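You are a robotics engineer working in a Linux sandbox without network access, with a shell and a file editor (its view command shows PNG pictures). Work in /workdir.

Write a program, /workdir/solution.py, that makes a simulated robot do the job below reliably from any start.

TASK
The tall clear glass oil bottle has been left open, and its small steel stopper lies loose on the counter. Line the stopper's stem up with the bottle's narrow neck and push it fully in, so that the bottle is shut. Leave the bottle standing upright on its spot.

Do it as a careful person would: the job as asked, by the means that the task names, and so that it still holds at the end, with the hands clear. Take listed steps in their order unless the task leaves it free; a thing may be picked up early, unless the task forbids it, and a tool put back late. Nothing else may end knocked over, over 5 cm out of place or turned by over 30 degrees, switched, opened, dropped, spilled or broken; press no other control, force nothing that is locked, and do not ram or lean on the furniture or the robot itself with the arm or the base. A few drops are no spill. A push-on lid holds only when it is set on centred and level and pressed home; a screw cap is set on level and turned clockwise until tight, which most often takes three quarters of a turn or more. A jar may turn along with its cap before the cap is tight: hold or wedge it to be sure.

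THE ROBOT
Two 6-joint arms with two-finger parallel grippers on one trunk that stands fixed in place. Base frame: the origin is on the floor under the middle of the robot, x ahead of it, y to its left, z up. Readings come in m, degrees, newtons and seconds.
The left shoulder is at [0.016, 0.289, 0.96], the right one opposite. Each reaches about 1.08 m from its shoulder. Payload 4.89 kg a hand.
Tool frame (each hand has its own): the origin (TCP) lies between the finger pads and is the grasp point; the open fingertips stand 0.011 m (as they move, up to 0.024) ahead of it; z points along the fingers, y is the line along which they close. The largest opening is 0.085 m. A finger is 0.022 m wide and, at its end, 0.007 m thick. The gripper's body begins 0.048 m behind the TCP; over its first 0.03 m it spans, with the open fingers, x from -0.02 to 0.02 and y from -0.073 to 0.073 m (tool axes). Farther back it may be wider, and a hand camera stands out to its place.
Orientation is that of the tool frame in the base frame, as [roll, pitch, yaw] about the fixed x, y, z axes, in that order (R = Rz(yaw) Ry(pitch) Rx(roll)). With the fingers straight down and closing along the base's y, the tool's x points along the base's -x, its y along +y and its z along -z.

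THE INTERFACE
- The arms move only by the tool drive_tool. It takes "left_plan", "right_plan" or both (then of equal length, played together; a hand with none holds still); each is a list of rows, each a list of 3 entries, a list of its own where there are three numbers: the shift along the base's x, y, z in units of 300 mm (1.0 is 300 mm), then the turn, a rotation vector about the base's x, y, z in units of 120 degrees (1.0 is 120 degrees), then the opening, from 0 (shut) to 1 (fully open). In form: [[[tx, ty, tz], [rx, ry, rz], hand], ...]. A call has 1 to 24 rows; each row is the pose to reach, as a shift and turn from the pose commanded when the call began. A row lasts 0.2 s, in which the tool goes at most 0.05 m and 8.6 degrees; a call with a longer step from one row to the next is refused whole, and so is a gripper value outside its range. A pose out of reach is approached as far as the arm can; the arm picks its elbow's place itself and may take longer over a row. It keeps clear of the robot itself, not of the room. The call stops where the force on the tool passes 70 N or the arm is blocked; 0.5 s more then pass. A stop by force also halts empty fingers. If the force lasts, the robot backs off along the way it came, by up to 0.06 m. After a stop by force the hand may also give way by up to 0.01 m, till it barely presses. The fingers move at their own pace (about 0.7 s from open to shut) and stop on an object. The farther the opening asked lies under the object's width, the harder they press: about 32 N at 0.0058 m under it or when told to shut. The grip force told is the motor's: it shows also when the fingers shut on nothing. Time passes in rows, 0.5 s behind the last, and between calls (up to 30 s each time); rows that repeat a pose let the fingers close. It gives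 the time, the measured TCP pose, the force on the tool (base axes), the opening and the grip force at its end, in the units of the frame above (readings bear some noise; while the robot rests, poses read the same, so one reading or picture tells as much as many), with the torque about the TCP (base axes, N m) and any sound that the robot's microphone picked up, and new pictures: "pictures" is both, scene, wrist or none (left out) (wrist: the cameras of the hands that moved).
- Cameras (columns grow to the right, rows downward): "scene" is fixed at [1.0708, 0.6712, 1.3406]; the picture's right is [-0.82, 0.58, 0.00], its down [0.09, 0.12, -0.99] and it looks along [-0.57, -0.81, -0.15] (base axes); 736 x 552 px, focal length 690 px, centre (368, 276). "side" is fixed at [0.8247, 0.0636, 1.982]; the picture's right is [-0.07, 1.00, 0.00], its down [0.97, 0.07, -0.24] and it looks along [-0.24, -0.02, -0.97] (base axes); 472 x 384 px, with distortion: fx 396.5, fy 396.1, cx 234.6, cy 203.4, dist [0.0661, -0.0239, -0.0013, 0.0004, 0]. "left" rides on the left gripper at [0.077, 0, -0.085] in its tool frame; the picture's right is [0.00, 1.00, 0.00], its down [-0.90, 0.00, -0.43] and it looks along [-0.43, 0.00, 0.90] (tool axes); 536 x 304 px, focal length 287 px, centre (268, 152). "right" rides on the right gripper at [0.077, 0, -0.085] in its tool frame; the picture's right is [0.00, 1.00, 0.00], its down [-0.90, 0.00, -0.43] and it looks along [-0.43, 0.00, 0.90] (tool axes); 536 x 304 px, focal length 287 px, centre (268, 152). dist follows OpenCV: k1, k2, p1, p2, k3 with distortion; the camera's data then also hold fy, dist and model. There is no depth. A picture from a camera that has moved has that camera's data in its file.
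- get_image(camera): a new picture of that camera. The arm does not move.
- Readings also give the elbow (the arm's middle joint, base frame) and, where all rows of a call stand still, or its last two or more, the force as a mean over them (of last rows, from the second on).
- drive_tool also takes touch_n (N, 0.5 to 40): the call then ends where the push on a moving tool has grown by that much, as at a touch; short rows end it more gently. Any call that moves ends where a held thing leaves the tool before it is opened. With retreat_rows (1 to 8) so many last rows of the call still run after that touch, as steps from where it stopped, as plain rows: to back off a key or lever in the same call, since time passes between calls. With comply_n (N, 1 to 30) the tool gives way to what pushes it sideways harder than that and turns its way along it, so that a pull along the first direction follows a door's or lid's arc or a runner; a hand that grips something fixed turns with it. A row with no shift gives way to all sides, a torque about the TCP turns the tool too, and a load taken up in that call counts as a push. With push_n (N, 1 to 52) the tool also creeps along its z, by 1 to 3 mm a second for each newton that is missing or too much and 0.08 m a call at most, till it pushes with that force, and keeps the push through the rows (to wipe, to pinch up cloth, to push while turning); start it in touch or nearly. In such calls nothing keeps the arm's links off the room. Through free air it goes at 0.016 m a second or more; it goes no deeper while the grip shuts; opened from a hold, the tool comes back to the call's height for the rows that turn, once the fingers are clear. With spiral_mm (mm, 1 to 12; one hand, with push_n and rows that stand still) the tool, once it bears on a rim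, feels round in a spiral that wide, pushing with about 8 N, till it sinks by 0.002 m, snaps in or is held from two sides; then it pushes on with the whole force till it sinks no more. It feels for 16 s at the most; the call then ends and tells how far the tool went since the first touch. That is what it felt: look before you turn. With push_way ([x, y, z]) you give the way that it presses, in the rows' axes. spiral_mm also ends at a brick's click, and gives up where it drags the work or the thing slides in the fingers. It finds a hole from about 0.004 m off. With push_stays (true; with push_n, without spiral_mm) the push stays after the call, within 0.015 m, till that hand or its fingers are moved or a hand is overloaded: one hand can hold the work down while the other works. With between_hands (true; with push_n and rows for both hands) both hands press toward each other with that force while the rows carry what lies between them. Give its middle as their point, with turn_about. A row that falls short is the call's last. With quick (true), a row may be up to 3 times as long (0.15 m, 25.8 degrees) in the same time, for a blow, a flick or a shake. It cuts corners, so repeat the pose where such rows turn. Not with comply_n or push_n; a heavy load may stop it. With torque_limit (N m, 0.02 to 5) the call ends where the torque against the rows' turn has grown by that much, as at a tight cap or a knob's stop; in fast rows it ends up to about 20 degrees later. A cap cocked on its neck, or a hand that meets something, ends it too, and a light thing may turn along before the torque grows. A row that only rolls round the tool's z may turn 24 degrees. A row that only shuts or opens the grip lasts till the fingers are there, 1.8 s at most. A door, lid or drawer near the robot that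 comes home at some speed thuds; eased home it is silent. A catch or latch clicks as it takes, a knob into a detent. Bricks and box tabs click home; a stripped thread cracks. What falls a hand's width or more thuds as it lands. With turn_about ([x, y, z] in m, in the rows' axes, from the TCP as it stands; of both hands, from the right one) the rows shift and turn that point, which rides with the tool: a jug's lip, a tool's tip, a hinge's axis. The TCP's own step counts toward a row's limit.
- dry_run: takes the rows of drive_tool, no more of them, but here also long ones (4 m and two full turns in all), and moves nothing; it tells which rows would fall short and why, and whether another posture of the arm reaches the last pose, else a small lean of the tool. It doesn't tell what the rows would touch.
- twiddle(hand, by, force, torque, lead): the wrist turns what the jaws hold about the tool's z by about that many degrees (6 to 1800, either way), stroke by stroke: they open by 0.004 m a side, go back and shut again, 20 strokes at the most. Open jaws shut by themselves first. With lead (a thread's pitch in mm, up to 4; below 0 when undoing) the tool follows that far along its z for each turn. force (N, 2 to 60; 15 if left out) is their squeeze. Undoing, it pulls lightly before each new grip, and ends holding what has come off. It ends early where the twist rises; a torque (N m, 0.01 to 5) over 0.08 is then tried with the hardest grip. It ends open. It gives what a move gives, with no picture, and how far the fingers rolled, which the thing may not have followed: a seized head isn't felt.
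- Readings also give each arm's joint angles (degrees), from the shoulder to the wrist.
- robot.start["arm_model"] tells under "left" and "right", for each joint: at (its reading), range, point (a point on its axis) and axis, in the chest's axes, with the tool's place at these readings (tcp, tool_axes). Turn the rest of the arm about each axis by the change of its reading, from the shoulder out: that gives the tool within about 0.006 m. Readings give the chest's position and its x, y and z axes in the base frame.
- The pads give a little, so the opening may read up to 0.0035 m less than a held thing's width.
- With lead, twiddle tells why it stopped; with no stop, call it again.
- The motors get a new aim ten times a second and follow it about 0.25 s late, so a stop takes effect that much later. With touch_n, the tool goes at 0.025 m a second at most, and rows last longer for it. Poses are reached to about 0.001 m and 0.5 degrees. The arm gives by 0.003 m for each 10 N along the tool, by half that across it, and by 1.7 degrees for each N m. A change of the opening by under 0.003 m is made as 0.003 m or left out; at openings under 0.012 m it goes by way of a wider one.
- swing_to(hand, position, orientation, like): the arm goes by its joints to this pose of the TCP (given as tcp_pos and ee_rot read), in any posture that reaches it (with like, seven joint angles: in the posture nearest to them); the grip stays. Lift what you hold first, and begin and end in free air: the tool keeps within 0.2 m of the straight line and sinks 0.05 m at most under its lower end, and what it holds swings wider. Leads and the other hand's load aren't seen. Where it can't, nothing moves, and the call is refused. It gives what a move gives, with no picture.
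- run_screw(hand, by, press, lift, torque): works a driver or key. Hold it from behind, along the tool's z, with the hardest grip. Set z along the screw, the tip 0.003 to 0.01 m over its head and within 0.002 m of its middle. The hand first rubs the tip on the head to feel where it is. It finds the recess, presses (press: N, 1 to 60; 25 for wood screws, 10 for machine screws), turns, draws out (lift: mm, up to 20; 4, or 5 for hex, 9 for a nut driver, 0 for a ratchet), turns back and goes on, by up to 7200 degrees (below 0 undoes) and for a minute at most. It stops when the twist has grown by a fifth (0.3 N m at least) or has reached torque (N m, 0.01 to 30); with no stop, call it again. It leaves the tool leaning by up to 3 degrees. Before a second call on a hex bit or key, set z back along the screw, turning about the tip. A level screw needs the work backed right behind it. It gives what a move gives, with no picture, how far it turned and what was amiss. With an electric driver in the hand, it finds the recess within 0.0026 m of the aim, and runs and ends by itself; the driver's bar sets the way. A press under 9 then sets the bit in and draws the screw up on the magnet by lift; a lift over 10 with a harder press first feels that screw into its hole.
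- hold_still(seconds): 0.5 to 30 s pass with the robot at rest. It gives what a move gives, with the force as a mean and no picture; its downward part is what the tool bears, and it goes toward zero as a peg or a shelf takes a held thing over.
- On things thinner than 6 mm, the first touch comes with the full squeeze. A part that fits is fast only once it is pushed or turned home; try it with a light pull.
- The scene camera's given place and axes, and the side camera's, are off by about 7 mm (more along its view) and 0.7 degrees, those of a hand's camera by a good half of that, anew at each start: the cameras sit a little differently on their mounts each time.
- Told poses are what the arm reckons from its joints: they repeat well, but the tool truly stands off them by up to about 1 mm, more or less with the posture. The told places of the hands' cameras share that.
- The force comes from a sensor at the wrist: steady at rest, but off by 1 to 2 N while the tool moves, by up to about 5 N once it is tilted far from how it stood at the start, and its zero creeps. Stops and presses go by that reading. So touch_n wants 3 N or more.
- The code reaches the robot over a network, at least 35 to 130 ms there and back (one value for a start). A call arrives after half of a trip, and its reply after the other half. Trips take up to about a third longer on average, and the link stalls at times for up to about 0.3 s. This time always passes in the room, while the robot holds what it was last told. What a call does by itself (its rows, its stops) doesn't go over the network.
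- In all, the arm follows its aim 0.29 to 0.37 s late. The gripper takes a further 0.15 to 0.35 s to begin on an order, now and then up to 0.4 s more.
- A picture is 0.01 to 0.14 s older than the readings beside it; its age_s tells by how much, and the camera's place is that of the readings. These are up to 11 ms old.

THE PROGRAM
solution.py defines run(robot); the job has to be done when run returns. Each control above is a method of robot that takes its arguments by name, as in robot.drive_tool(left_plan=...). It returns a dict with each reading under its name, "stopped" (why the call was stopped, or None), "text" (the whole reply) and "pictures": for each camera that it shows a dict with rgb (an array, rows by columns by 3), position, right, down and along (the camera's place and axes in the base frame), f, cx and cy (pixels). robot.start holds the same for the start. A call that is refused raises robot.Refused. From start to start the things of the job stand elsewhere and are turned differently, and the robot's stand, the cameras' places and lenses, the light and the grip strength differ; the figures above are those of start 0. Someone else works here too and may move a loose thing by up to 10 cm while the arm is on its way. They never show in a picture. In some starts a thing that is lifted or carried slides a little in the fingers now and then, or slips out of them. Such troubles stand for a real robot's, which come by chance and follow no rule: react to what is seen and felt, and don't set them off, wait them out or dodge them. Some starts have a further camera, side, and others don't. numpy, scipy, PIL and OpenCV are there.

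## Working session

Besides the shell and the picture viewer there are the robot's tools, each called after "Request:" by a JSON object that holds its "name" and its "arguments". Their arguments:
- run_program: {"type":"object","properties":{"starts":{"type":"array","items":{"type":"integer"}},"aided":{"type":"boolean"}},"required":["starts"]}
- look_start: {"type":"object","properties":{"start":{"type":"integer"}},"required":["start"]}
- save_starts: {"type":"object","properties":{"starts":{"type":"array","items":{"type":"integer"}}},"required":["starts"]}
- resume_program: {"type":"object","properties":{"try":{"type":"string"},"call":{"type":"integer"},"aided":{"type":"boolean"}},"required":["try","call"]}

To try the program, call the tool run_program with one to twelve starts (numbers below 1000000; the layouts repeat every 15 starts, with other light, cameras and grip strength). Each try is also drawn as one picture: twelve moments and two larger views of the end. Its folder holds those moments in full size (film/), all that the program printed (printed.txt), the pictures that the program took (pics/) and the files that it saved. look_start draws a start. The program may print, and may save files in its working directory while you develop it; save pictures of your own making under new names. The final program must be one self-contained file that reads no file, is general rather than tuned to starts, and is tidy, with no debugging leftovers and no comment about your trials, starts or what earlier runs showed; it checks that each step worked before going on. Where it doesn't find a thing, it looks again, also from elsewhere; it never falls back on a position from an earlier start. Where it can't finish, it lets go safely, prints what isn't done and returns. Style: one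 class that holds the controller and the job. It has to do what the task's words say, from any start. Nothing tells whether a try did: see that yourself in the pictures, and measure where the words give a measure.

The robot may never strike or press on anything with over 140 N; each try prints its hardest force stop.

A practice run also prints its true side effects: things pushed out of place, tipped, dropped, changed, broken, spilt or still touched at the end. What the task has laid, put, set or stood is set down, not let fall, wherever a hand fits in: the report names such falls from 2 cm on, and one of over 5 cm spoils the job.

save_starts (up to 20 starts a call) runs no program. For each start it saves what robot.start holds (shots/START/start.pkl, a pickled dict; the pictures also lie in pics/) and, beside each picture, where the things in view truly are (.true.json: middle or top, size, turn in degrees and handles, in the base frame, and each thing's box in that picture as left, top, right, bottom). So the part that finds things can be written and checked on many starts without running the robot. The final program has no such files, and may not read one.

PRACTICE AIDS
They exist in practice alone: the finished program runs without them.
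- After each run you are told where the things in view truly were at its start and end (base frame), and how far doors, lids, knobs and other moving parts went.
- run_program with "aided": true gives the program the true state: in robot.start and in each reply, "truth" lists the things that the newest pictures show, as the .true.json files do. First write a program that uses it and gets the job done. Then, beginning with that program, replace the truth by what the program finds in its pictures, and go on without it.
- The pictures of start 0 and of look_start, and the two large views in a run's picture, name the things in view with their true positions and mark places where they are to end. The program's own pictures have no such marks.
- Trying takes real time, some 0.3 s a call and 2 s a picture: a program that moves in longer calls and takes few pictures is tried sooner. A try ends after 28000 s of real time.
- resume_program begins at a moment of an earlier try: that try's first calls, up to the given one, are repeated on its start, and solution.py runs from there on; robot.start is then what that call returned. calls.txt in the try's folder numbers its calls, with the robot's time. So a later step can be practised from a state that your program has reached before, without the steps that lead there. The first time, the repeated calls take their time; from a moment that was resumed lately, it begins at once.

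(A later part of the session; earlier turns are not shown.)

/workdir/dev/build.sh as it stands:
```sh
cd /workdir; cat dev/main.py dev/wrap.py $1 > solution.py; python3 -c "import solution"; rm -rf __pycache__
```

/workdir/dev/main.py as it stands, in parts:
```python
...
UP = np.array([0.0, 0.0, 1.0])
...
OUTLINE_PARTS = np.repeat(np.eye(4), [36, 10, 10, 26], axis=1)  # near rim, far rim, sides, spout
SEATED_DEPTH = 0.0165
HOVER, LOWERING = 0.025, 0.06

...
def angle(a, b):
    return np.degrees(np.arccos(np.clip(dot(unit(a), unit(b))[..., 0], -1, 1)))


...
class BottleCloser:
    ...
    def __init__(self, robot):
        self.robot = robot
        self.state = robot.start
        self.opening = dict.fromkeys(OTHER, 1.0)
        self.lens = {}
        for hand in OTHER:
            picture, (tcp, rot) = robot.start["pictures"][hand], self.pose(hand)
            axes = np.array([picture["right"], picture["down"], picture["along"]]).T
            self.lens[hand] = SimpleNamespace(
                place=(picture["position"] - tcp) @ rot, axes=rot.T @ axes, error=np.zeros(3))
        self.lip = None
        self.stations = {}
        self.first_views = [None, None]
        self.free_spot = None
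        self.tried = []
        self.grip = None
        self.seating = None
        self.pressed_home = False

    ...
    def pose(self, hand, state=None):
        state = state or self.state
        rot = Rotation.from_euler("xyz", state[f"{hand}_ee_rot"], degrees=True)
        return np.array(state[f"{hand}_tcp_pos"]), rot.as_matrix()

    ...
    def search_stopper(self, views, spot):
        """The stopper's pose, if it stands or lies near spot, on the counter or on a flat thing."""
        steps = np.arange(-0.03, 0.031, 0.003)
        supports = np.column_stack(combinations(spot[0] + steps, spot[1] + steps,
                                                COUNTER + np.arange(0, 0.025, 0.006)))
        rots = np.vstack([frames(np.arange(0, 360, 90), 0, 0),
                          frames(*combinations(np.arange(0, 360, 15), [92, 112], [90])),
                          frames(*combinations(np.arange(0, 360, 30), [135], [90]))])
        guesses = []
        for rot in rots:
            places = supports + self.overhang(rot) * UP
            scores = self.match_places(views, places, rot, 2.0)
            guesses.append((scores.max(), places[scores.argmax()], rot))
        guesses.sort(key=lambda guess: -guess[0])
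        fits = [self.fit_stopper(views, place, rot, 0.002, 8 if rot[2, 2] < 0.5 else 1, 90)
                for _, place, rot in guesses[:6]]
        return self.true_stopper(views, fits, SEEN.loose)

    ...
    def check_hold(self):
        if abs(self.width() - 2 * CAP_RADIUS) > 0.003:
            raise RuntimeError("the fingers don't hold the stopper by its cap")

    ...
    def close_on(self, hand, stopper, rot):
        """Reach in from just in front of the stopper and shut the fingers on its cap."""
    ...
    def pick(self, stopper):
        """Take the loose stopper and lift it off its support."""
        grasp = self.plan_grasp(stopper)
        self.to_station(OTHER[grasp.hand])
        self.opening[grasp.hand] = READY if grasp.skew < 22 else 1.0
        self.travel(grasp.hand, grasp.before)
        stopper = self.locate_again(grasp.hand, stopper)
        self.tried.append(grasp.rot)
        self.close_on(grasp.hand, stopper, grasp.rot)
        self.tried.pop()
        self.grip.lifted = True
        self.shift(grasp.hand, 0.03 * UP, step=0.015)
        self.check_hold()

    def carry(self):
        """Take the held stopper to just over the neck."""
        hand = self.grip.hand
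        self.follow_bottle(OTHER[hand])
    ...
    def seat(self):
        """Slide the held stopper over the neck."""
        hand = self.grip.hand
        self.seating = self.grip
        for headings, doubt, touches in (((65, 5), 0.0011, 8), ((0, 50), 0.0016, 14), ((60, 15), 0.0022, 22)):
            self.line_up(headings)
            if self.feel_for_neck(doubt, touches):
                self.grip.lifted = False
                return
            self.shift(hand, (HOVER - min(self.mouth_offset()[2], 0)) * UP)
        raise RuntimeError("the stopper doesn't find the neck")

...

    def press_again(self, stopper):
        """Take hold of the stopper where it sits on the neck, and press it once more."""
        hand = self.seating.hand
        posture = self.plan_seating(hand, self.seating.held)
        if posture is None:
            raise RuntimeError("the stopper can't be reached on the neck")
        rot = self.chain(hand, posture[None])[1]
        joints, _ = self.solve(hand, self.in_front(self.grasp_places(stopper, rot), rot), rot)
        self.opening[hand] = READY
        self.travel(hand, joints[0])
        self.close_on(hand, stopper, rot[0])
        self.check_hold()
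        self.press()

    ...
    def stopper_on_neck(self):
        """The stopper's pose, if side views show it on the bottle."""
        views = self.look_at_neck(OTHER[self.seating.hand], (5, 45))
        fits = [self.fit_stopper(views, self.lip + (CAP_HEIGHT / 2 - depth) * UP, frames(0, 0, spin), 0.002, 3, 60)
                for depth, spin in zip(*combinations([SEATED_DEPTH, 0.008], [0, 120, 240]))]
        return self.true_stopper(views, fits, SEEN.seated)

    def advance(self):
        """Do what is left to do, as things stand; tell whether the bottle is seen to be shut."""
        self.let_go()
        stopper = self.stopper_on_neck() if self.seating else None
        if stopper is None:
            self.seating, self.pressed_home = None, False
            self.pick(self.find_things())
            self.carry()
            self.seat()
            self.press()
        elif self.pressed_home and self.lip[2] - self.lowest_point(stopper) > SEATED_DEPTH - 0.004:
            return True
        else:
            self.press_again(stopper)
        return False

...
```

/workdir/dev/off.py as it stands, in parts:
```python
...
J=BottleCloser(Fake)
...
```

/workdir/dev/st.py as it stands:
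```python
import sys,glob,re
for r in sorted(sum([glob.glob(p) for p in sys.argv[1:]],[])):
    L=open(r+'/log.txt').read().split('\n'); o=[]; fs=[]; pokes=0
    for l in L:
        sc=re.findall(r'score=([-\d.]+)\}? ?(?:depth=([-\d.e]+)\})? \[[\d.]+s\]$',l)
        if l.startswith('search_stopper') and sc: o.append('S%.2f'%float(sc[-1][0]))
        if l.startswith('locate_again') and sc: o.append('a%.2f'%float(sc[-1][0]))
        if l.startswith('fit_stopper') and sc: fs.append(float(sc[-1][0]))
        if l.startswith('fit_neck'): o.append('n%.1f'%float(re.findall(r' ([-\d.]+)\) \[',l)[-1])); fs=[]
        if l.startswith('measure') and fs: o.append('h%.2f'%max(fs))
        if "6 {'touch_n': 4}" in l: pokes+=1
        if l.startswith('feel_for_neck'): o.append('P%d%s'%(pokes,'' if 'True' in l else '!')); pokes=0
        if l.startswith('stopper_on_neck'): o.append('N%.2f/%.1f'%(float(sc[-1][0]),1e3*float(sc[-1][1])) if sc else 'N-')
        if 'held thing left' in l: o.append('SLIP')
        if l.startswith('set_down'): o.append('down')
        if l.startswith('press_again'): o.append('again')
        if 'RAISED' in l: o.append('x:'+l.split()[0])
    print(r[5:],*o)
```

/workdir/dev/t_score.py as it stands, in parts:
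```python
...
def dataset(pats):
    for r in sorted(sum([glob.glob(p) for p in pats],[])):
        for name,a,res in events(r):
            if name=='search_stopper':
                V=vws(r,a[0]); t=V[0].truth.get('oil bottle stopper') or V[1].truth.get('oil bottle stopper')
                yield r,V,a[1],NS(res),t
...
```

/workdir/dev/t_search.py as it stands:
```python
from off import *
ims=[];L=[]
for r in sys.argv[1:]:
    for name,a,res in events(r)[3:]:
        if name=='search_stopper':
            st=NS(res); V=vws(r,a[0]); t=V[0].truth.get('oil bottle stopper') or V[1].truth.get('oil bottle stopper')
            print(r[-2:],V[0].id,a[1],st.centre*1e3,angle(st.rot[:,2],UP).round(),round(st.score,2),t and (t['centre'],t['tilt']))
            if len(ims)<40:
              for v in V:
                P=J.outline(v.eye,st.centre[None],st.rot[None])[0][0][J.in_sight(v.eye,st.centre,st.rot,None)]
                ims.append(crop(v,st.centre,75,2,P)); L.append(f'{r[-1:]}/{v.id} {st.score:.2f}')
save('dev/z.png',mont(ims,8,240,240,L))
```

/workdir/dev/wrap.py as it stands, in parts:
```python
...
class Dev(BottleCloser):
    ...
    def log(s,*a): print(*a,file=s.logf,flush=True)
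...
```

View /workdir/dev/z.png

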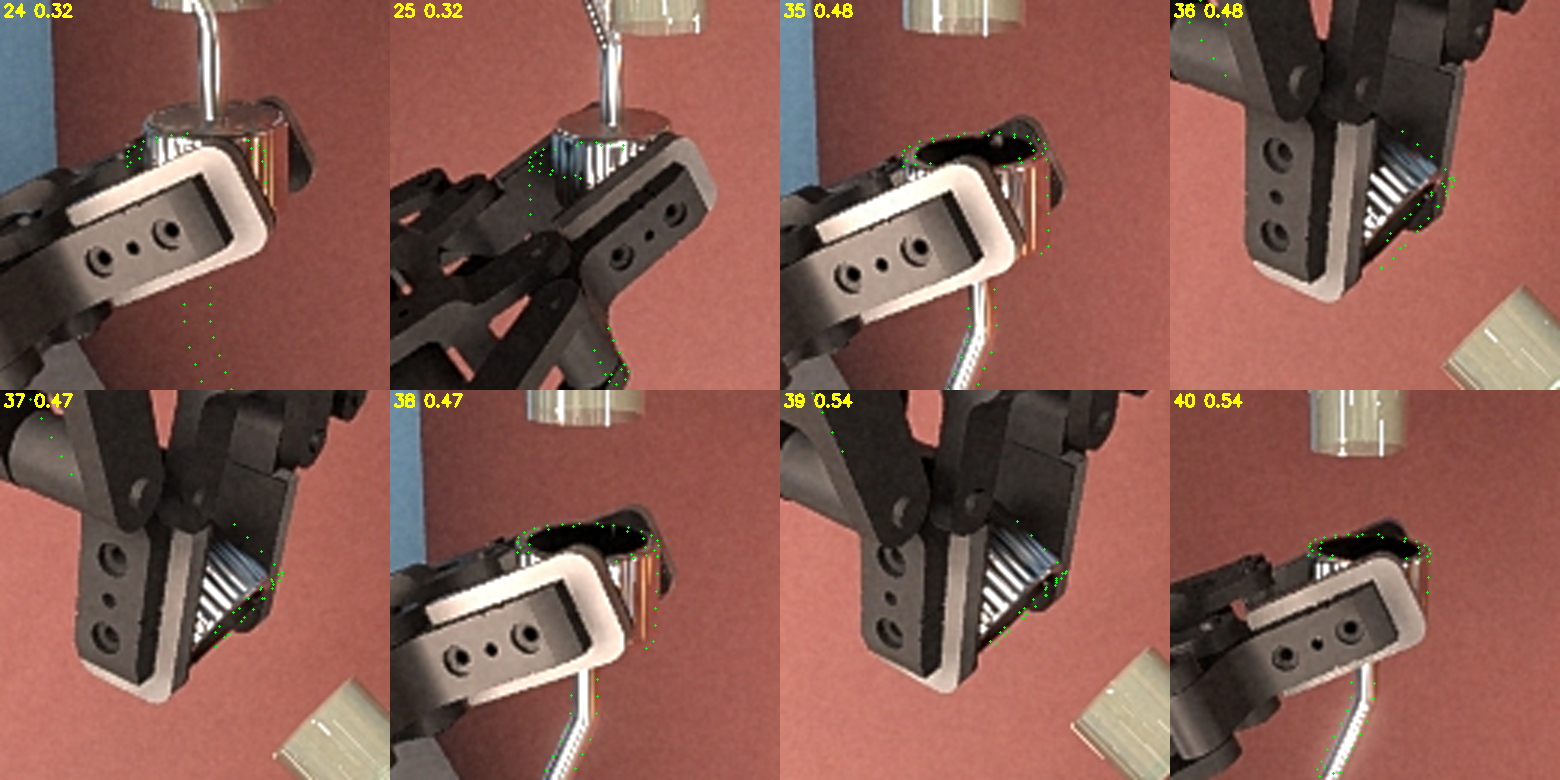

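```bash
cd /workdir; python3 dev/t_search.py runs/019_start10 runs/019_start2 runs/019_start1
```

```text
10 9 [ 0.95 -0.16  0.93] [ 955.7  -161.29  931.35] 114.0 0.59 ([0.966, -0.18, 0.922], 116)
10 20 [ 0.89 -0.13  0.93] [ 893.72 -126.57  929.09] 57.0 0.64 ([0.911, -0.136, 0.922], 116)
10 31 [ 0.92 -0.09  0.93] [913.18 -93.97 929.06] 114.0 0.63 ([0.904, -0.113, 0.922], 116)
t2 9 [ 0.98 -0.1   0.93] [ 988.47 -107.93  932.54] 113.0 0.57 ([0.998, -0.128, 0.922], 116)
t2 14 [ 0.98 -0.1   0.93] [ 988.86 -108.13  932.05] 110.0 0.54 ([0.998, -0.128, 0.922], 116)
t2 21 [ 0.84 -0.05  0.93] [851.1  -57.76 929.56] 116.0 0.68 ([0.83, -0.064, 0.922], 116)
t1 9 [1.   0.16 0.93] [1006.55  158.52  929.8 ] 80.0 0.47 ([1.03, 0.164, 0.936], 75)
```

View /workdir/dev/z.png

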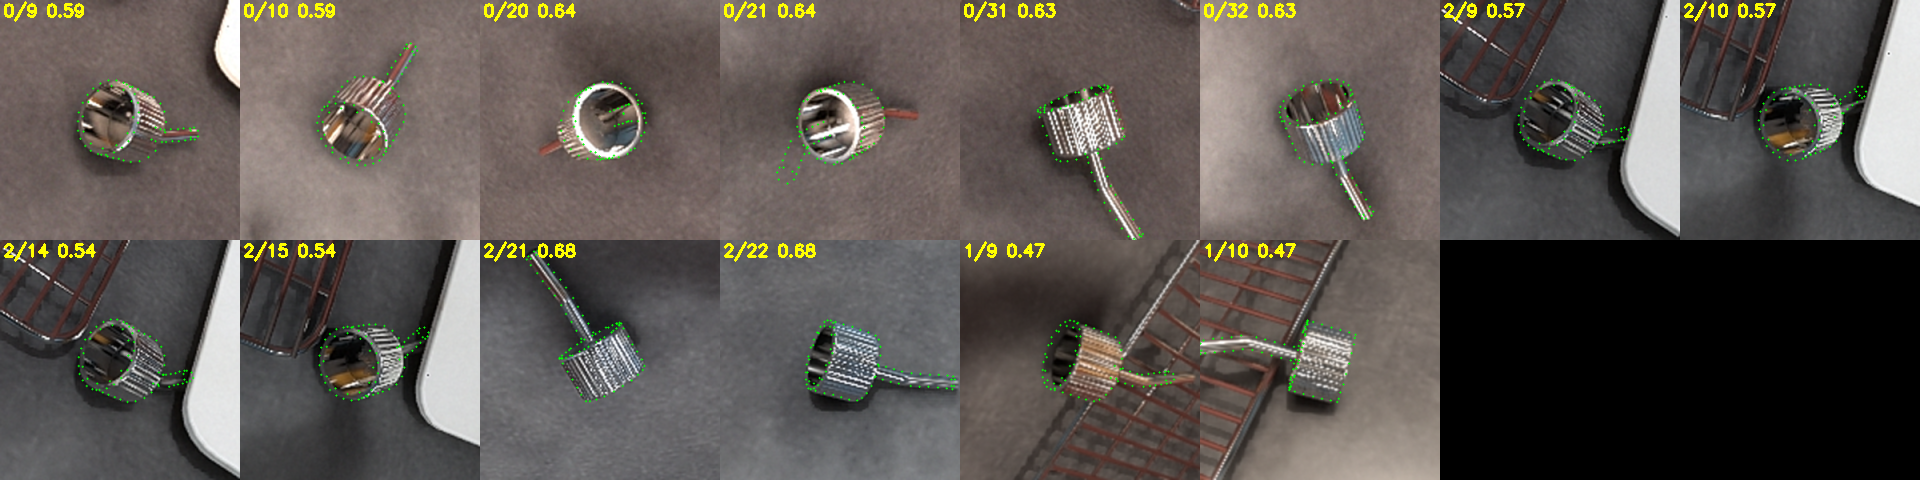

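```bash
cd /workdir; python3 - <<'E'
import sys; sys.path.insert(0,'dev')
from t_score import *
D=[d for d in dataset(['runs/019_start10'])]
r,V,spot,st,t=D[2]
ts=J.true_stopper
def f(views,fits,least):
    for x in fits:
        ts(views,[x],0); print(x.centre*1e3,x.rot[:,2],angle(x.rot[:,2],UP).round(),round(x.score,3),round(J.dbg,3))
J.true_stopper=f; J.search_stopper(V,spot)
E
```

```text
[ 893.78 -126.63  929.5 ] [ 0.82 -0.4  -0.41] 114.0 0.516 0.635
[ 893.95 -127.82  929.22] [ 0.79 -0.54 -0.29] 107.0 0.414 0.537
[ 893.39 -127.18  929.93] [ 0.88 -0.46 -0.12] 97.0 0.426 0.558
[ 893.7  -126.75  929.21] [-0.77  0.34  0.54] 57.0 0.509 0.629
[ 893.72 -126.57  929.09] [-0.77  0.34  0.54] 57.0 0.519 0.642
[ 893.45 -126.5   929.26] [-0.76  0.35  0.55] 57.0 0.505 0.63
```

```bash
cd /workdir; python3 - <<'E'
p='dev/main.py'; s=open(p).read()
def rep(a,b,n=1):
    global s
    assert s.count(a)==n,(s.count(a),a)
    s=s.replace(a,b)
rep('''                for _, place, rot in guesses[:6]]
''','''                for _, place, rot in guesses[:8]]
        for fit in fits:
            fit.score -= np.interp(angle(fit.rot[:, 2], UP), *RESTING_DOUBT)
''')
rep('''SEATED_DEPTH = 0.0165
''','''RESTING_DOUBT = ([10, 20, 65, 88], [0, 0.3, 0.1, 0])  # over its tilt: it can't rest half tipped
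SEATED_DEPTH = 0.0165
''')
rep("self.tried.pop()","self.tried.clear()")
rep('''        self.check_hold()
        self.press()

    def set_down''','''        self.check_hold()
        self.press()
        self.pressed_home = True

    def set_down''')
open(p,'w').write(s)
E
cat > dev/e10.py <<'E'
class Weak(Dev):
    weak=True
    def press(s):
        if not s.weak: return super().press()
        s.weak=False; s.log('TEST weak press')
def run(robot):
    d=Weak(robot)
    try: d.run()
    except Exception as e: d.log(traceback.format_exc()); print('EXC',repr(e)[:200])
E
python3 - <<'E'
import re
p='/workdir/dev/st.py'; s=open(p).read()
s=s.replace("""        if l.startswith('search_stopper') and sc: o.append('S%.2f'%float(sc[-1][0]))
""","""        if l.startswith('true_stopper'): conf=float(re.findall(r'conf=([-\\d.]+)',l)[0])
        if l.startswith('search_stopper'): o.append('S%.2f'%conf)
""")
s=s.replace("""o.append('N%.2f/%.1f'%(float(sc[-1][0]),1e3*float(sc[-1][1])) if sc else 'N-')""","""o.append('N%.2f'%conf+('/%.1f'%(1e3*(lipz-float(re.findall(r'centre=\\[ *\\S+ +\\S+ +([\\d.]+)',l)[0])+.01025)) if sc else '-'))""")
s=s.replace("""        if l.startswith('fit_neck'): o""","""        if l.startswith('fit_neck'): lipz=float(re.findall(r'-> \\(\\[ *\\S+ +\\S+ +([\\d.]+)',l)[0]); o""")
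open(p,'w').write(s)
E
sh dev/build.sh dev/e10.py
```

```text
(no output)
```

Request:
{"name": "run_program", "arguments": {"starts": [11,13,8], "aided": true}}

```text
start 11: the program ran to its end; ended at 200 s after 89 calls; force stops 0; side effects: none; picture: runs/020_start11/film.png
truly, at the start (base frame, m): glass oil bottle middle [0.979, 0.01, 1.048], turned -87.0 degrees
truly, at the end (base frame, m): glass oil bottle middle [0.979, 0.01, 1.048], turned -87.0 degrees; oil bottle stopper middle [0.979, 0.01, 1.198], turned -114.0 degrees
truly, parts that move: cutlery drawer slides from 0 (shut) to 420 (open) mm: 0 at the start, 0 to 0 on the way, 0 at the end; kitchen scale tare button slides from 0 (shut) to 2 (open) mm: -0 at the start, -0 to -0 on the way, -0 at the end
Trying again: the stopper can't be reached on the neck.
Trying again: the stopper can't be reached on the neck.
Trying again: the stopper can't be reached on the neck.
Trying again: the stopper can't be reached on the neck.
Trying again: the stopper can't be reached on the neck.
Trying again: the stopper can't be reached on the neck.
Trying again: the stopper can't be reached on the neck.
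Trying again: the stopper can't be reached on the neck.
Trying again: the stopper can't be reached on the neck.
Trying again: the stopper can't be reached on the neck.
Trying again: the stopper can't be reached on the neck.
Trying again: the stopper can't be reached on the neck.
Trying again: the stopper can't be reached on the neck.
Not done: the stopper isn't seen to be home in the bottle.

start 13: the program ran to its end; ended at 136 s after 75 calls; force stops 0; side effects: none; picture: runs/020_start13/film.png
truly, at the start (base frame, m): glass oil bottle middle [0.938, 0.022, 1.048], turned 90.0 degrees
truly, at the end (base frame, m): glass oil bottle middle [0.938, 0.022, 1.048], turned 90.0 degrees; oil bottle stopper middle [0.938, 0.022, 1.197], turned -120.0 degrees
truly, parts that move: cutlery drawer slides from 0 (shut) to 420 (open) mm: 0 at the start, 0 to 0 on the way, 0 at the end; kitchen scale tare button slides from 0 (shut) to 2 (open) mm: -0 at the start, -0 to -0 on the way, -0 at the end
The bottle is shut.

start 8: the program ran to its end; ended at 187 s after 101 calls; force stops 0; side effects: none; picture: runs/020_start8/film.png
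truly, at the start (base frame, m): glass oil bottle middle [0.868, 0.06, 1.048], turned 160.0 degrees
truly, at the end (base frame, m): glass oil bottle middle [0.868, 0.06, 1.048], turned 160.0 degrees; oil bottle stopper middle [0.868, 0.06, 1.198], turned -117.0 degrees
truly, parts that move: cutlery drawer slides from 0 (shut) to 420 (open) mm: 0 at the start, 0 to 0 on the way, 0 at the end; kitchen scale tare button slides from 0 (shut) to 2 (open) mm: -0 at the start, -0 to -0 on the way, -0 at the end
Trying again: the stopper can't be reached on the neck.
Trying again: the stopper can't be reached on the neck.
Trying again: the stopper can't be reached on the neck.
Trying again: the stopper can't be reached on the neck.
Trying again: the stopper can't be reached on the neck.
Trying again: the stopper can't be reached on the neck.
Trying again: the stopper can't be reached on the neck.
Trying again: the stopper can't be reached on the neck.
Trying again: the stopper can't be reached on the neck.
Trying again: the stopper can't be reached on the neck.
Trying again: the stopper can't be reached on the neck.
Trying again: the stopper can't be reached on the neck.
Trying again: the stopper can't be reached on the neck.
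Not done: the stopper isn't seen to be home in the bottle.
```

```bash
cd /workdir; python3 - <<'E'
p='dev/main.py'; s=open(p).read()
def rep(a,b,n=1):
    global s
    assert s.count(a)==n,(s.count(a),a)
    s=s.replace(a,b)
def between(a,b,new):
    global s
    i=s.index(a); j=s.index(b,i)
    s=s[:i]+new+s[j:]
between('''    def press_again''','''    def set_down''','''    def press_again(self, stopper):
        """Reach in again from where the hand drew back, and press the stopper once more."""
        self.close_on(self.seater, stopper, self.pose(self.seater)[1])
        self.check_hold()
        self.press()
        self.pressed_home = True

''')
rep("self.seating = self.grip\n","self.seater = hand\n")
rep("self.seating = None\n","self.seater = None\n")
rep("OTHER[self.seating.hand]","OTHER[self.seater]")
rep("if self.seating else None","if self.seater else None")
rep("self.seating, self.pressed_home = None, False","self.seater, self.pressed_home = None, False")
open(p,'w').write(s)
E
grep -n "seating" dev/main.py; python3 dev/st.py 'runs/020_*' | cut -c1-150; grep -A12 "^stopper_on_neck" runs/020_start13/log.txt | head -16 | cut -c1-250; sh dev/build.sh dev/e10.py
```

```text
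703:    def plan_seating(self, hand, held):
747:        best, seatings = None, {}
753:            if option.skew < 22 and kind not in seatings:
754:                seatings[kind] = self.plan_seating(option.hand, self.held(stopper, option.tcp, option.rot))
755:            if option.skew < 22 and seatings[kind] is not None:
756:                option.cost += 0.06 * np.abs(seatings[kind] - option.before).max()
841:        posture = self.plan_seating(hand, self.grip.held)
stopper_on_neck () -> {centre=[0.9377 0.0208 1.1793] rot=z[-0.097 -0.066  0.993] score=0.509}  [3.5s]
 drive left 1  111.0 [0.9049, 0.0476, 1.2423] [-179.9, 45.5, 139.8] F [-2.0, -1.6, 1.8] w 0.0561  
 drive left 13 {'touch_n': 5} 114.3 [0.9338, 0.0238, 1.1924] [-179.9, 45.5, 140.3] F [-1.9, -1.3, 1.4] w 0.0561  
 drive left 1  115.8 [0.9338, 0.0237, 1.1923] [-179.9, 45.5, 140.3] F [-1.5, -1.0, 1.5] w 0.0288  
 drive left 8 {'touch_n': 22.0} 118.5 [0.9321, 0.0246, 1.1912] [179.6, 46.2, 139.9] F [-1.3, -1.3, 2.7] w 0.0288 stopped in row 8 (left hand): the force on the tool changed by as much snap
 drive left 1  119.4 [0.9333, 0.0236, 1.1912] [179.7, 45.7, 140.0] F [-1.1, -1.1, 4.8] w 0.0288  
press () -> None  [0.0s]
press_again ({centre=[0.9377 0.0208 1.1793] rot=z[-0.097 -0.066  0.993] score=0.509}) -> None  [0.1s]
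 drive left 1  120.9 [0.9334, 0.0235, 1.1908] [179.7, 45.7, 140.0] F [-2.0, -1.6, 1.2] w 0.0549  
 drive left 4 {'touch_n': 10} 124.4 [0.8953, 0.0553, 1.239] [179.7, 45.7, 140.0] F [-1.9, -1.5, 1.5] w 0.0549  
 drive right 6  126.4 [0.8275, -0.0082, 1.2073] [-179.4, 76.5, -164.1] F [-4.0, -0.9, -2.9] w 0.0852  
pic 14 right [ 0.728  -0.0339  1.1577] [0.9435 0.2582 0.2078] [([0.938, 0.022, 1.048], 90.0, 0), ([0.938, 0.022, 1.197], -120.0, 0)]
 drive right 5  128.3 [0.8564, -0.0571, 1.2069] [179.7, 76.9, -135.5] F [-4.3, 0.4, -2.4] w 0.0852  
--
stopper_on_neck () -> {centre=[0.9373 0.0211 1.178 ] rot=z[-0.035 -0.036  0.999] score=0.5625}  [2.3s]
 drive right 10  133.3 [0.6523, -0.208, 1.3029] [-179.9, 24.7, -141.8] F [-1.1, 0.7, 0.2] w 0.0852  Traceback (most recent call last):
  File "/workdir/dev/st.py", line 10, in <module>
    if l.startswith('fit_neck'): lipz=float(re.findall(r'-> \(\[ *\S+ +\S+ +([\d.]+)',l)[0]); o.append('n%.1f'%float(re.findall(r' ([-\d.]+)\) \[',l)[-1])); fs=[]
                                                                                                                     ~~~~~~~~~~~~~~~~~~~~~~~~~~~~~~~~^^^^
IndexError: list index out of range
```

Request:
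{"name": "run_program", "arguments": {"starts": [11,8], "aided": true}}

```text
start 11: the program ran to its end; ended at 118 s after 51 calls; force stops 0; side effects: none; picture: runs/021_start11/film.png
truly, at the start (base frame, m): glass oil bottle middle [0.979, 0.01, 1.048], turned -87.0 degrees
truly, at the end (base frame, m): glass oil bottle middle [0.979, 0.01, 1.048], turned -87.0 degrees; oil bottle stopper middle [0.979, 0.01, 1.197], turned -110.0 degrees
truly, parts that move: cutlery drawer slides from 0 (shut) to 420 (open) mm: 0 at the start, 0 to 0 on the way, 0 at the end; kitchen scale tare button slides from 0 (shut) to 2 (open) mm: -0 at the start, -0 to -0 on the way, -0 at the end
The bottle is shut.

start 8: the program ran to its end; ended at 102 s after 50 calls; force stops 0; side effects: none; picture: runs/021_start8/film.png
truly, at the start (base frame, m): glass oil bottle middle [0.868, 0.06, 1.048], turned 160.0 degrees
truly, at the end (base frame, m): glass oil bottle middle [0.868, 0.06, 1.048], turned 160.0 degrees; oil bottle stopper middle [0.868, 0.06, 1.197], turned -114.0 degrees
truly, parts that move: cutlery drawer slides from 0 (shut) to 420 (open) mm: 0 at the start, 0 to 0 on the way, 0 at the end; kitchen scale tare button slides from 0 (shut) to 2 (open) mm: -0 at the start, -0 to -0 on the way, -0 at the end
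The bottle is shut.
```

```bash
cd /workdir; sed -i "s/r' (\[-\\\\d.\]+)\\\\) \\\\\['/r' ([-\\\\d.]+)\\\\) +\\\\['/; s/(?:depth=(\[-\\\\d.e\]+)\\\\})? \\\\\[/(?:depth=([-\\\\d.e]+)\\\\})? +\\\\[/" dev/st.py; python3 dev/st.py 'runs/021_*'; sh dev/build.sh
```

```text
021_start11 S0.53 a0.58 n2.9 h0.58 P1 N0.63/15.0 again N0.71/16.5
021_start8 S0.47 a0.48 n2.5 h0.64 P2 N0.79/15.2 again N0.84/16.4
```

Request:
{"name": "run_program", "arguments": {"starts": [100,101,102,103,104,105,106,107,108,109,110,111]}}

```text
start 100: the program ran to its end; ended at 100 s after 42 calls; force stops 0; side effects: none; picture: runs/022_start100/film.png
truly, at the start (base frame, m): glass oil bottle middle [0.933, 0.002, 1.048], turned 110.0 degrees
truly, at the end (base frame, m): glass oil bottle middle [0.933, 0.002, 1.048], turned 110.0 degrees; oil bottle stopper middle [0.933, 0.002, 1.197], turned -98.0 degrees
truly, parts that move: cutlery drawer slides from 0 (shut) to 420 (open) mm: 0 at the start, 0 to 0 on the way, 0 at the end; kitchen scale tare button slides from 0 (shut) to 2 (open) mm: -0 at the start, -0 to -0 on the way, -0 at the end
The bottle is shut.

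start 101: the program ran to its end; ended at 92 s after 41 calls; force stops 0; side effects: none; picture: runs/022_start101/film.png
truly, at the start (base frame, m): glass oil bottle middle [0.979, 0.01, 1.048], turned -87.0 degrees
truly, at the end (base frame, m): glass oil bottle middle [0.979, 0.01, 1.048], turned -86.0 degrees; oil bottle stopper middle [0.979, 0.01, 1.197], turned -80.0 degrees
truly, parts that move: cutlery drawer slides from 0 (shut) to 420 (open) mm: 0 at the start, 0 to 0 on the way, 0 at the end; kitchen scale tare button slides from 0 (shut) to 2 (open) mm: -0 at the start, -0 to -0 on the way, -0 at the end
The bottle is shut.

start 102: the program ran to its end; ended at 96 s after 41 calls; force stops 0; side effects: none; picture: runs/022_start102/film.png
truly, at the start (base frame, m): glass oil bottle middle [0.905, 0.188, 1.048], turned 83.0 degrees
truly, at the end (base frame, m): glass oil bottle middle [0.905, 0.188, 1.048], turned 83.0 degrees; oil bottle stopper middle [0.905, 0.188, 1.197], turned -95.0 degrees
truly, parts that move: cutlery drawer slides from 0 (shut) to 420 (open) mm: 0 at the start, 0 to 0 on the way, 0 at the end; kitchen scale tare button slides from 0 (shut) to 2 (open) mm: -0 at the start, -0 to -0 on the way, -0 at the end; linen drawer slides from 0 (shut) to 420 (open) mm: 0 at the start, 0 to 0 on the way, 0 at the end
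The bottle is shut.

start 103: the program ran to its end; ended at 96 s after 45 calls; force stops 0; side effects: none; picture: runs/022_start103/film.png
truly, at the start (base frame, m): glass oil bottle middle [0.938, 0.022, 1.048], turned 90.0 degrees
truly, at the end (base frame, m): glass oil bottle middle [0.938, 0.022, 1.048], turned 90.0 degrees; oil bottle stopper middle [0.938, 0.022, 1.197], turned -115.0 degrees
truly, parts that move: cutlery drawer slides from 0 (shut) to 420 (open) mm: 0 at the start, 0 to 0 on the way, 0 at the end; kitchen scale tare button slides from 0 (shut) to 2 (open) mm: -0 at the start, -0 to -0 on the way, -0 at the end
The bottle is shut.

start 104: the program ran to its end; ended at 99 s after 44 calls; force stops 0; side effects: none; picture: runs/022_start104/film.png
truly, at the start (base frame, m): glass oil bottle middle [0.891, 0.068, 1.048], turned 17.0 degrees
truly, at the end (base frame, m): glass oil bottle middle [0.891, 0.068, 1.048], turned 17.0 degrees; oil bottle stopper middle [0.891, 0.068, 1.197], turned -95.0 degrees
truly, parts that move: cutlery drawer slides from 0 (shut) to 420 (open) mm: 0 at the start, 0 to 0 on the way, 0 at the end; kitchen scale tare button slides from 0 (shut) to 2 (open) mm: -0 at the start, -0 to -0 on the way, -0 at the end; linen drawer slides from 0 (shut) to 420 (open) mm: 0 at the start, 0 to 0 on the way, 0 at the end
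The bottle is shut.

start 105: the program ran to its end; ended at 95 s after 43 calls; force stops 0; side effects: none; picture: runs/022_start105/film.png
truly, at the start (base frame, m): glass oil bottle middle [0.887, 0.124, 1.048], turned 52.0 degrees
truly, at the end (base frame, m): glass oil bottle middle [0.887, 0.124, 1.048], turned 52.0 degrees; oil bottle stopper middle [0.887, 0.124, 1.197], turned -93.0 degrees
truly, parts that move: cutlery drawer slides from 0 (shut) to 420 (open) mm: 0 at the start, 0 to 0 on the way, 0 at the end; kitchen scale tare button slides from 0 (shut) to 2 (open) mm: -0 at the start, -0 to -0 on the way, -0 at the end; linen drawer slides from 0 (shut) to 420 (open) mm: 0 at the start, 0 to 0 on the way, 0 at the end
The bottle is shut.

start 106: the program ran to its end; ended at 103 s after 42 calls; force stops 0; side effects: none; picture: runs/022_start106/film.png
truly, at the start (base frame, m): glass oil bottle middle [0.95, 0.02, 1.048], turned -42.0 degrees
truly, at the end (base frame, m): glass oil bottle middle [0.95, 0.02, 1.048], turned -42.0 degrees; oil bottle stopper middle [0.95, 0.02, 1.197], turned -100.0 degrees
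truly, parts that move: cutlery drawer slides from 0 (shut) to 420 (open) mm: 0 at the start, 0 to 0 on the way, 0 at the end; kitchen scale tare button slides from 0 (shut) to 2 (open) mm: -0 at the start, -0 to -0 on the way, -0 at the end; linen drawer slides from 0 (shut) to 420 (open) mm: 0 at the start, 0 to 0 on the way, 0 at the end
The bottle is shut.

start 107: the program ran to its end; ended at 96 s after 41 calls; force stops 0; side effects: none; picture: runs/022_start107/film.png
truly, at the start (base frame, m): glass oil bottle middle [0.877, 0.16, 1.048], turned 86.0 degrees
truly, at the end (base frame, m): glass oil bottle middle [0.877, 0.16, 1.048], turned 86.0 degrees; oil bottle stopper middle [0.877, 0.16, 1.197], turned -95.0 degrees
truly, parts that move: cutlery drawer slides from 0 (shut) to 420 (open) mm: 0 at the start, 0 to 0 on the way, 0 at the end; kitchen scale tare button slides from 0 (shut) to 2 (open) mm: -0 at the start, -0 to -0 on the way, -0 at the end; linen drawer slides from 0 (shut) to 420 (open) mm: 0 at the start, 0 to 0 on the way, 0 at the end
The bottle is shut.

start 108: the program ran to its end; ended at 616 s after 268 calls; force stops 0; side effects: none; picture: runs/022_start108/film.png
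truly, at the start (base frame, m): glass oil bottle middle [0.915, 0.135, 1.048], turned 110.0 degrees
truly, at the end (base frame, m): glass oil bottle middle [0.915, 0.135, 1.048], turned 110.0 degrees; oil bottle stopper middle [0.915, 0.135, 1.197], turned -78.0 degrees
truly, parts that move: cutlery drawer slides from 0 (shut) to 420 (open) mm: 0 at the start, 0 to 0 on the way, 0 at the end; kitchen scale tare button slides from 0 (shut) to 2 (open) mm: -0 at the start, -0 to -0 on the way, -0 at the end; linen drawer slides from 0 (shut) to 420 (open) mm: 0 at the start, 0 to 0 on the way, 0 at the end
Trying again: the fingers don't hold the stopper by its cap.
Trying again: the stopper can't be stood on the neck from this grasp.
Trying again: the stopper can't be stood on the neck from this grasp.
Trying again: the stopper can't be stood on the neck from this grasp.
Trying again: the stopper can't be stood on the neck from this grasp.
Trying again: the stopper can't be stood on the neck from this grasp.
Trying again: the stopper can't be stood on the neck from this grasp.
The bottle is shut.

start 109: the program ran to its end; ended at 99 s after 47 calls; force stops 0; side effects: none; picture: runs/022_start109/film.png
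truly, at the start (base frame, m): glass oil bottle middle [0.923, 0.187, 1.048], turned -172.0 degrees
truly, at the end (base frame, m): glass oil bottle middle [0.923, 0.187, 1.048], turned -172.0 degrees; oil bottle stopper middle [0.923, 0.187, 1.197], turned -95.0 degrees
truly, parts that move: cutlery drawer slides from 0 (shut) to 420 (open) mm: 0 at the start, 0 to 0 on the way, 0 at the end; kitchen scale tare button slides from 0 (shut) to 2 (open) mm: -0 at the start, -0 to -0 on the way, -0 at the end; linen drawer slides from 0 (shut) to 420 (open) mm: 0 at the start, 0 to 0 on the way, 0 at the end
The bottle is shut.

start 110: the program ran to its end; ended at 98 s after 42 calls; force stops 0; side effects: none; picture: runs/022_start110/film.png
truly, at the start (base frame, m): glass oil bottle middle [0.874, 0.131, 1.048], turned 130.0 degrees
truly, at the end (base frame, m): glass oil bottle middle [0.874, 0.131, 1.048], turned 130.0 degrees; oil bottle stopper middle [0.874, 0.131, 1.197], turned -94.0 degrees
truly, parts that move: cutlery drawer slides from 0 (shut) to 420 (open) mm: 0 at the start, 0 to 0 on the way, 0 at the end; kitchen scale tare button slides from 0 (shut) to 2 (open) mm: -0 at the start, -0 to -0 on the way, -0 at the end; linen drawer slides from 0 (shut) to 420 (open) mm: 0 at the start, 0 to 0 on the way, 0 at the end
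The bottle is shut.

start 111: the program ran to its end; ended at 103 s after 47 calls; force stops 0; side effects: none; picture: runs/022_start111/film.png
truly, at the start (base frame, m): glass oil bottle middle [0.927, 0.078, 1.048], turned -116.0 degrees
truly, at the end (base frame, m): glass oil bottle middle [0.927, 0.078, 1.048], turned -116.0 degrees; oil bottle stopper middle [0.927, 0.078, 1.197], turned -95.0 degrees
truly, parts that move: cutlery drawer slides from 0 (shut) to 420 (open) mm: 0 at the start, 0 to 0 on the way, 0 at the end; kitchen scale tare button slides from 0 (shut) to 2 (open) mm: -0 at the start, -0 to -0 on the way, -0 at the end; linen drawer slides from 0 (shut) to 420 (open) mm: 0 at the start, 0 to 0 on the way, 0 at the end
The bottle is shut.
```

```bash
cd /workdir; python3 dev/st.py 'runs/022_*'; grep "^plan_grasp\|^locate\|^plan_set\|^search\|left the tool" runs/022_start108/log.txt | sed 's/(.*->//' | cut -c1-200; grep -B8 "^carry RAISED\|^pick RAISED" runs/022_start108/log.txt | head -20 | cut -c1-170
```

```text
022_start100 S0.44 a0.54 n2.4 h0.62 P1 N0.70/15.6
022_start101 S0.49 a0.51 n2.4 h0.67 P1 N0.74/15.2
022_start102 S0.38 a0.52 n2.2 h0.69 P1 N0.65/16.2
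022_start103 S0.44 a0.49 n2.2 h0.61 n2.4 h0.63 P1 N0.66/16.3
022_start104 S0.43 a0.47 n2.1 h0.64 P2 N0.70/16.1
022_start105 S0.54 a0.52 n2.4 h0.72 P2 N0.80/16.3
022_start106 S0.47 a0.54 n2.0 h0.68 P1 N0.85/14.8
022_start107 S0.44 a0.53 n2.4 h0.64 P1 N0.81/16.9
022_start108 S0.53 a0.53 SLIP x:pick S0.62 a0.56 x:carry down S0.53 a0.48 x:carry down S0.55 a0.63 x:carry SLIP SLIP x:follow_bottle SLIP down x:set_down S0.54 a0.66 x:carry down S0.52 a0.63 x:carry down S0.60 a0.49 x:carry down S0.52 a0.52 n2.2 h0.64 n2.7 h0.60 P1 N0.72/16.3
022_start109 S0.49 a0.51 n2.4 h0.69 P4 N0.80/15.1
022_start110 S0.44 a0.52 n2.0 h0.66 P1 N0.66/15.4
022_start111 S0.52 a0.54 n2.4 h0.67 P4 N0.70/14.3
search_stopper  {centre=[ 0.9002 -0.0713  0.9237] rot=z[-0.004 -0.005  1.   ] score=0.4966}  [8.5s]
plan_grasp  {hand=left tcp=[ 0.8958 -0.0676  0.9376] rot=z[ 0.628 -0.527 -0.574] before=[ 16.  49.   0.  72. 173.  71. 166.] cost=2.202 skew=0.3731}  [1.5s]
locate_again  {centre=[ 0.9007 -0.0716  0.9248] rot=z[-0.011  0.036  0.999] score=0.5263}  [0.2s]
 drive left 3  41.3 [0.8965, -0.0676, 0.9687] [-179.7, -54.8, -40.0] F [0.1, 1.8, 0.3] w 0.0 stopped in row 3 (left hand): the held thing left the tool; the comman 
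search_stopper  {centre=[ 0.9338 -0.0971  0.9326] rot=z[ 0.258 -0.868 -0.424] score=0.4901}  [8.3s]
plan_grasp  {hand=left tcp=[ 0.9323 -0.0963  0.9403] rot=z[ 0.354 -0.612 -0.707] before=[ 14.  58.   0.  43. 137.  60. 144.] cost=73.66 skew=12.19}  [4.6s]
locate_again  {centre=[ 0.9343 -0.0979  0.9318] rot=z[ 0.266 -0.87  -0.415] score=0.5616}  [0.2s]
plan_set_down  [ 14.  57.   0.  48. 141.  53. 141.]  [0.2s]
search_stopper  {centre=[ 0.8982 -0.0666  0.933 ] rot=z[ 0.346 -0.831 -0.435] score=0.4144}  [8.3s]
plan_grasp  {hand=left tcp=[ 0.8967 -0.065   0.9387] rot=z[ 0.41  -0.709 -0.574] before=[ 11.  51.   0.  65. 160.  52. 147.] cost=67.54 skew=6.629}  [4.1s]
locate_again  {centre=[ 0.8985 -0.0669  0.9318] rot=z[ 0.355 -0.833 -0.425] score=0.4825}  [0.2s]
plan_set_down  [ 12.  58.   0.  53. 157.  46. 147.]  [0.2s]
search_stopper  {centre=[ 0.8991 -0.0701  0.9345] rot=z[ 0.338 -0.8   -0.496] score=0.3922}  [6.7s]
plan_grasp  {hand=left tcp=[ 0.8985 -0.0692  0.9427] rot=z[ 0.272 -0.583 -0.766] before=[ 13.  53.   0.  49. 130.  60. 136.] cost=67.07 skew=1.829}  [3.5s]
locate_again  {centre=[ 0.9013 -0.0725  0.9319] rot=z[ 0.401 -0.803 -0.441] score=0.6264}  [0.1s]
 drive right 24  271.5 [0.7601, -0.0735, 1.3163] [-171.0, 23.4, -112.9] F [-0.5, 1.4, -0.6] w 0.0852 stopped in row 24 (left hand): the held thing left the tool; the comma 
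follow_bottle RAISED stopped in row 24 (left hand): the held thing left the tool; the commanded pose is now the measured one
set_down RAISED stopped in row 24 (left hand): the held thing left the tool; the commanded pose is now the measured one
search_stopper  {centre=[ 0.9019 -0.0641  0.9324] rot=z[ 0.224 -0.875 -0.429] score=0.4342}  [8.2s]
plan_grasp  {hand=left tcp=[ 0.9018 -0.0649  0.9417] rot=z[ 0.145 -0.397 -0.906] before=[ 16.  65.   0.  17.  97.  70. 129.] cost=71.59 skew=5.102}  [4.2s]
locate_again  {centre=[ 0.9021 -0.0655  0.9318] rot=z[ 0.306 -0.853 -0.422] score=0.6555}  [0.2s]
plan_set_down  [ 15.  64.   0.  22. 106.  60. 125.]  [0.3s]
search_stopper  {centre=[ 0.901  -0.0679  0.9305] rot=z[ 0.139 -0.896 -0.421] score=0.4305}  [8.1s]
plan_grasp  {hand=left tcp=[ 0.9006 -0.0687  0.9412] rot=z[ 0.145 -0.397 -0.906] before=[ 16.  65.   0.  17.  97.  70. 129.] cost=76.59 skew=10.11}  [4.0s]
locate_again  {centre=[ 0.8997 -0.068   0.9319] rot=z[ 0.27  -0.858 -0.436] score=0.6293}  [0.2s]
plan_set_down  [ 15.  64.   0.  22. 106.  60. 125.]  [0.2s]
search_stopper  {centre=[ 0.9107 -0.0742  0.9317] rot=z[-0.007 -0.914 -0.407] score=0.4549}  [8.2s]
plan_grasp  {hand=left tcp=[ 0.9059 -0.0744  0.9479] rot=z[ 0.212 -0.443 -0.871] before=[ 16.  60.   0.  29. 109.  68. 101.] cost=85 skew=2.394}  [3.5s]
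locate_again  {centre=[ 0.91   -0.0751  0.9318] rot=z[-0.048 -0.914 -0.404] score=0.4922}  [0.2s]
plan_set_down  [ 17.  67.   0.  14. 100.  66. 131.]  [0.3s]
search_stopper  {centre=[ 0.8998 -0.0701  0.9323] rot=z[ 0.285 -0.872 -0.397] score=0.4083}  [7.7s]
plan_grasp  {hand=right tcp=[ 0.9019 -0.0792  0.9381] rot=z[-0.142  0.807 -0.574] before=[-2. 68.  0. 19. 70. 37. 70.] cost=37.71 skew=7.435}  [3.0s]
locate_again  {centre=[ 0.9    -0.0716  0.9315] rot=z[ 0.308 -0.888 -0.341] score=0.518}  [0.2s]
 drive left 1  32.8 [0.8739, -0.0259, 0.9865] [-178.9, -47.2, -55.5] F [-0.4, 1.5, 0.3] w 0.0553  
 drive left 3 {'touch_n': 10} 34.3 [0.8629, -0.0408, 0.9786] [-179.8, -54.9, -40.4] F [0.1, 1.5, 0.6] w 0.0553  
pic 6 left [ 0.8465 -0.0245  1.0944] [ 0.3764 -0.3145 -0.8715] []
fit_stopper ((v6) [ 0.9002 -0.0713  0.9237] z[-0.004 -0.005  1.   ] 0.003 2 10) -> {centre=[ 0.9011 -0.072   0.9235] rot=z[-0.011  0.036  0.999] score=0.5263}  [0.2s]
locate_again (left {centre=[ 0.9002 -0.0713  0.9237] rot=z[-0.004 -0.005  1.   ] score=0.4966}) -> {centre=[ 0.9007 -0.0716  0.9248] rot=z[-0.011  0.036  0.999] score=0.5
 drive left 12 {'touch_n': 5} 37.7 [0.8968, -0.0679, 0.9378] [-179.7, -54.8, -40.0] F [-0.3, 1.4, 0.6] w 0.0553  
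 drive left 1  39.9 [0.8968, -0.0678, 0.9379] [-179.7, -54.9, -40.0] F [0.5, 1.7, 0.4] w 0.0293  
 drive left 3  41.3 [0.8965, -0.0676, 0.9687] [-179.7, -54.8, -40.0] F [0.1, 1.8, 0.3] w 0.0 stopped in row 3 (left hand): the held thing left the tool; the comman 
pick RAISED the fingers don't hold the stopper by its cap
--
 drive right 4  100.3 [0.5939, 0.1069, 1.2736] [-180.0, -75.6, 4.9] F [-0.9, 1.4, -2.0] w 0.0852  
pic 13 right [0.54   0.0972 1.3694] [ 0.7656  0.0651 -0.6401] []
 drive right 24  106.0 [0.7603, -0.073, 1.3154] [-171.2, 23.3, -113.3] F [-0.7, 1.1, -0.7] w 0.0852  
 drive right 2  107.1 [0.7532, -0.09, 1.3245] [-179.5, 24.5, -124.5] F [-0.7, 1.2, -0.6] w 0.0852  
pic 14 right [ 0.6898 -0.1739  1.3608] [ 0.4412  0.6266 -0.6425] []
find_bottle ((v13 v14)) -> ([0.9127 0.1324 1.182 ] 0.3895)  [0.4s]
 drive right 5  109.5 [0.6531, -0.2083, 1.3016] [179.8, 24.3, -142.1] F [-0.4, 1.3, -0.6] w 0.0852  
follow_bottle (right) -> None  [0.7s]
carry RAISED the stopper can't be stood on the neck from this grasp
--
```

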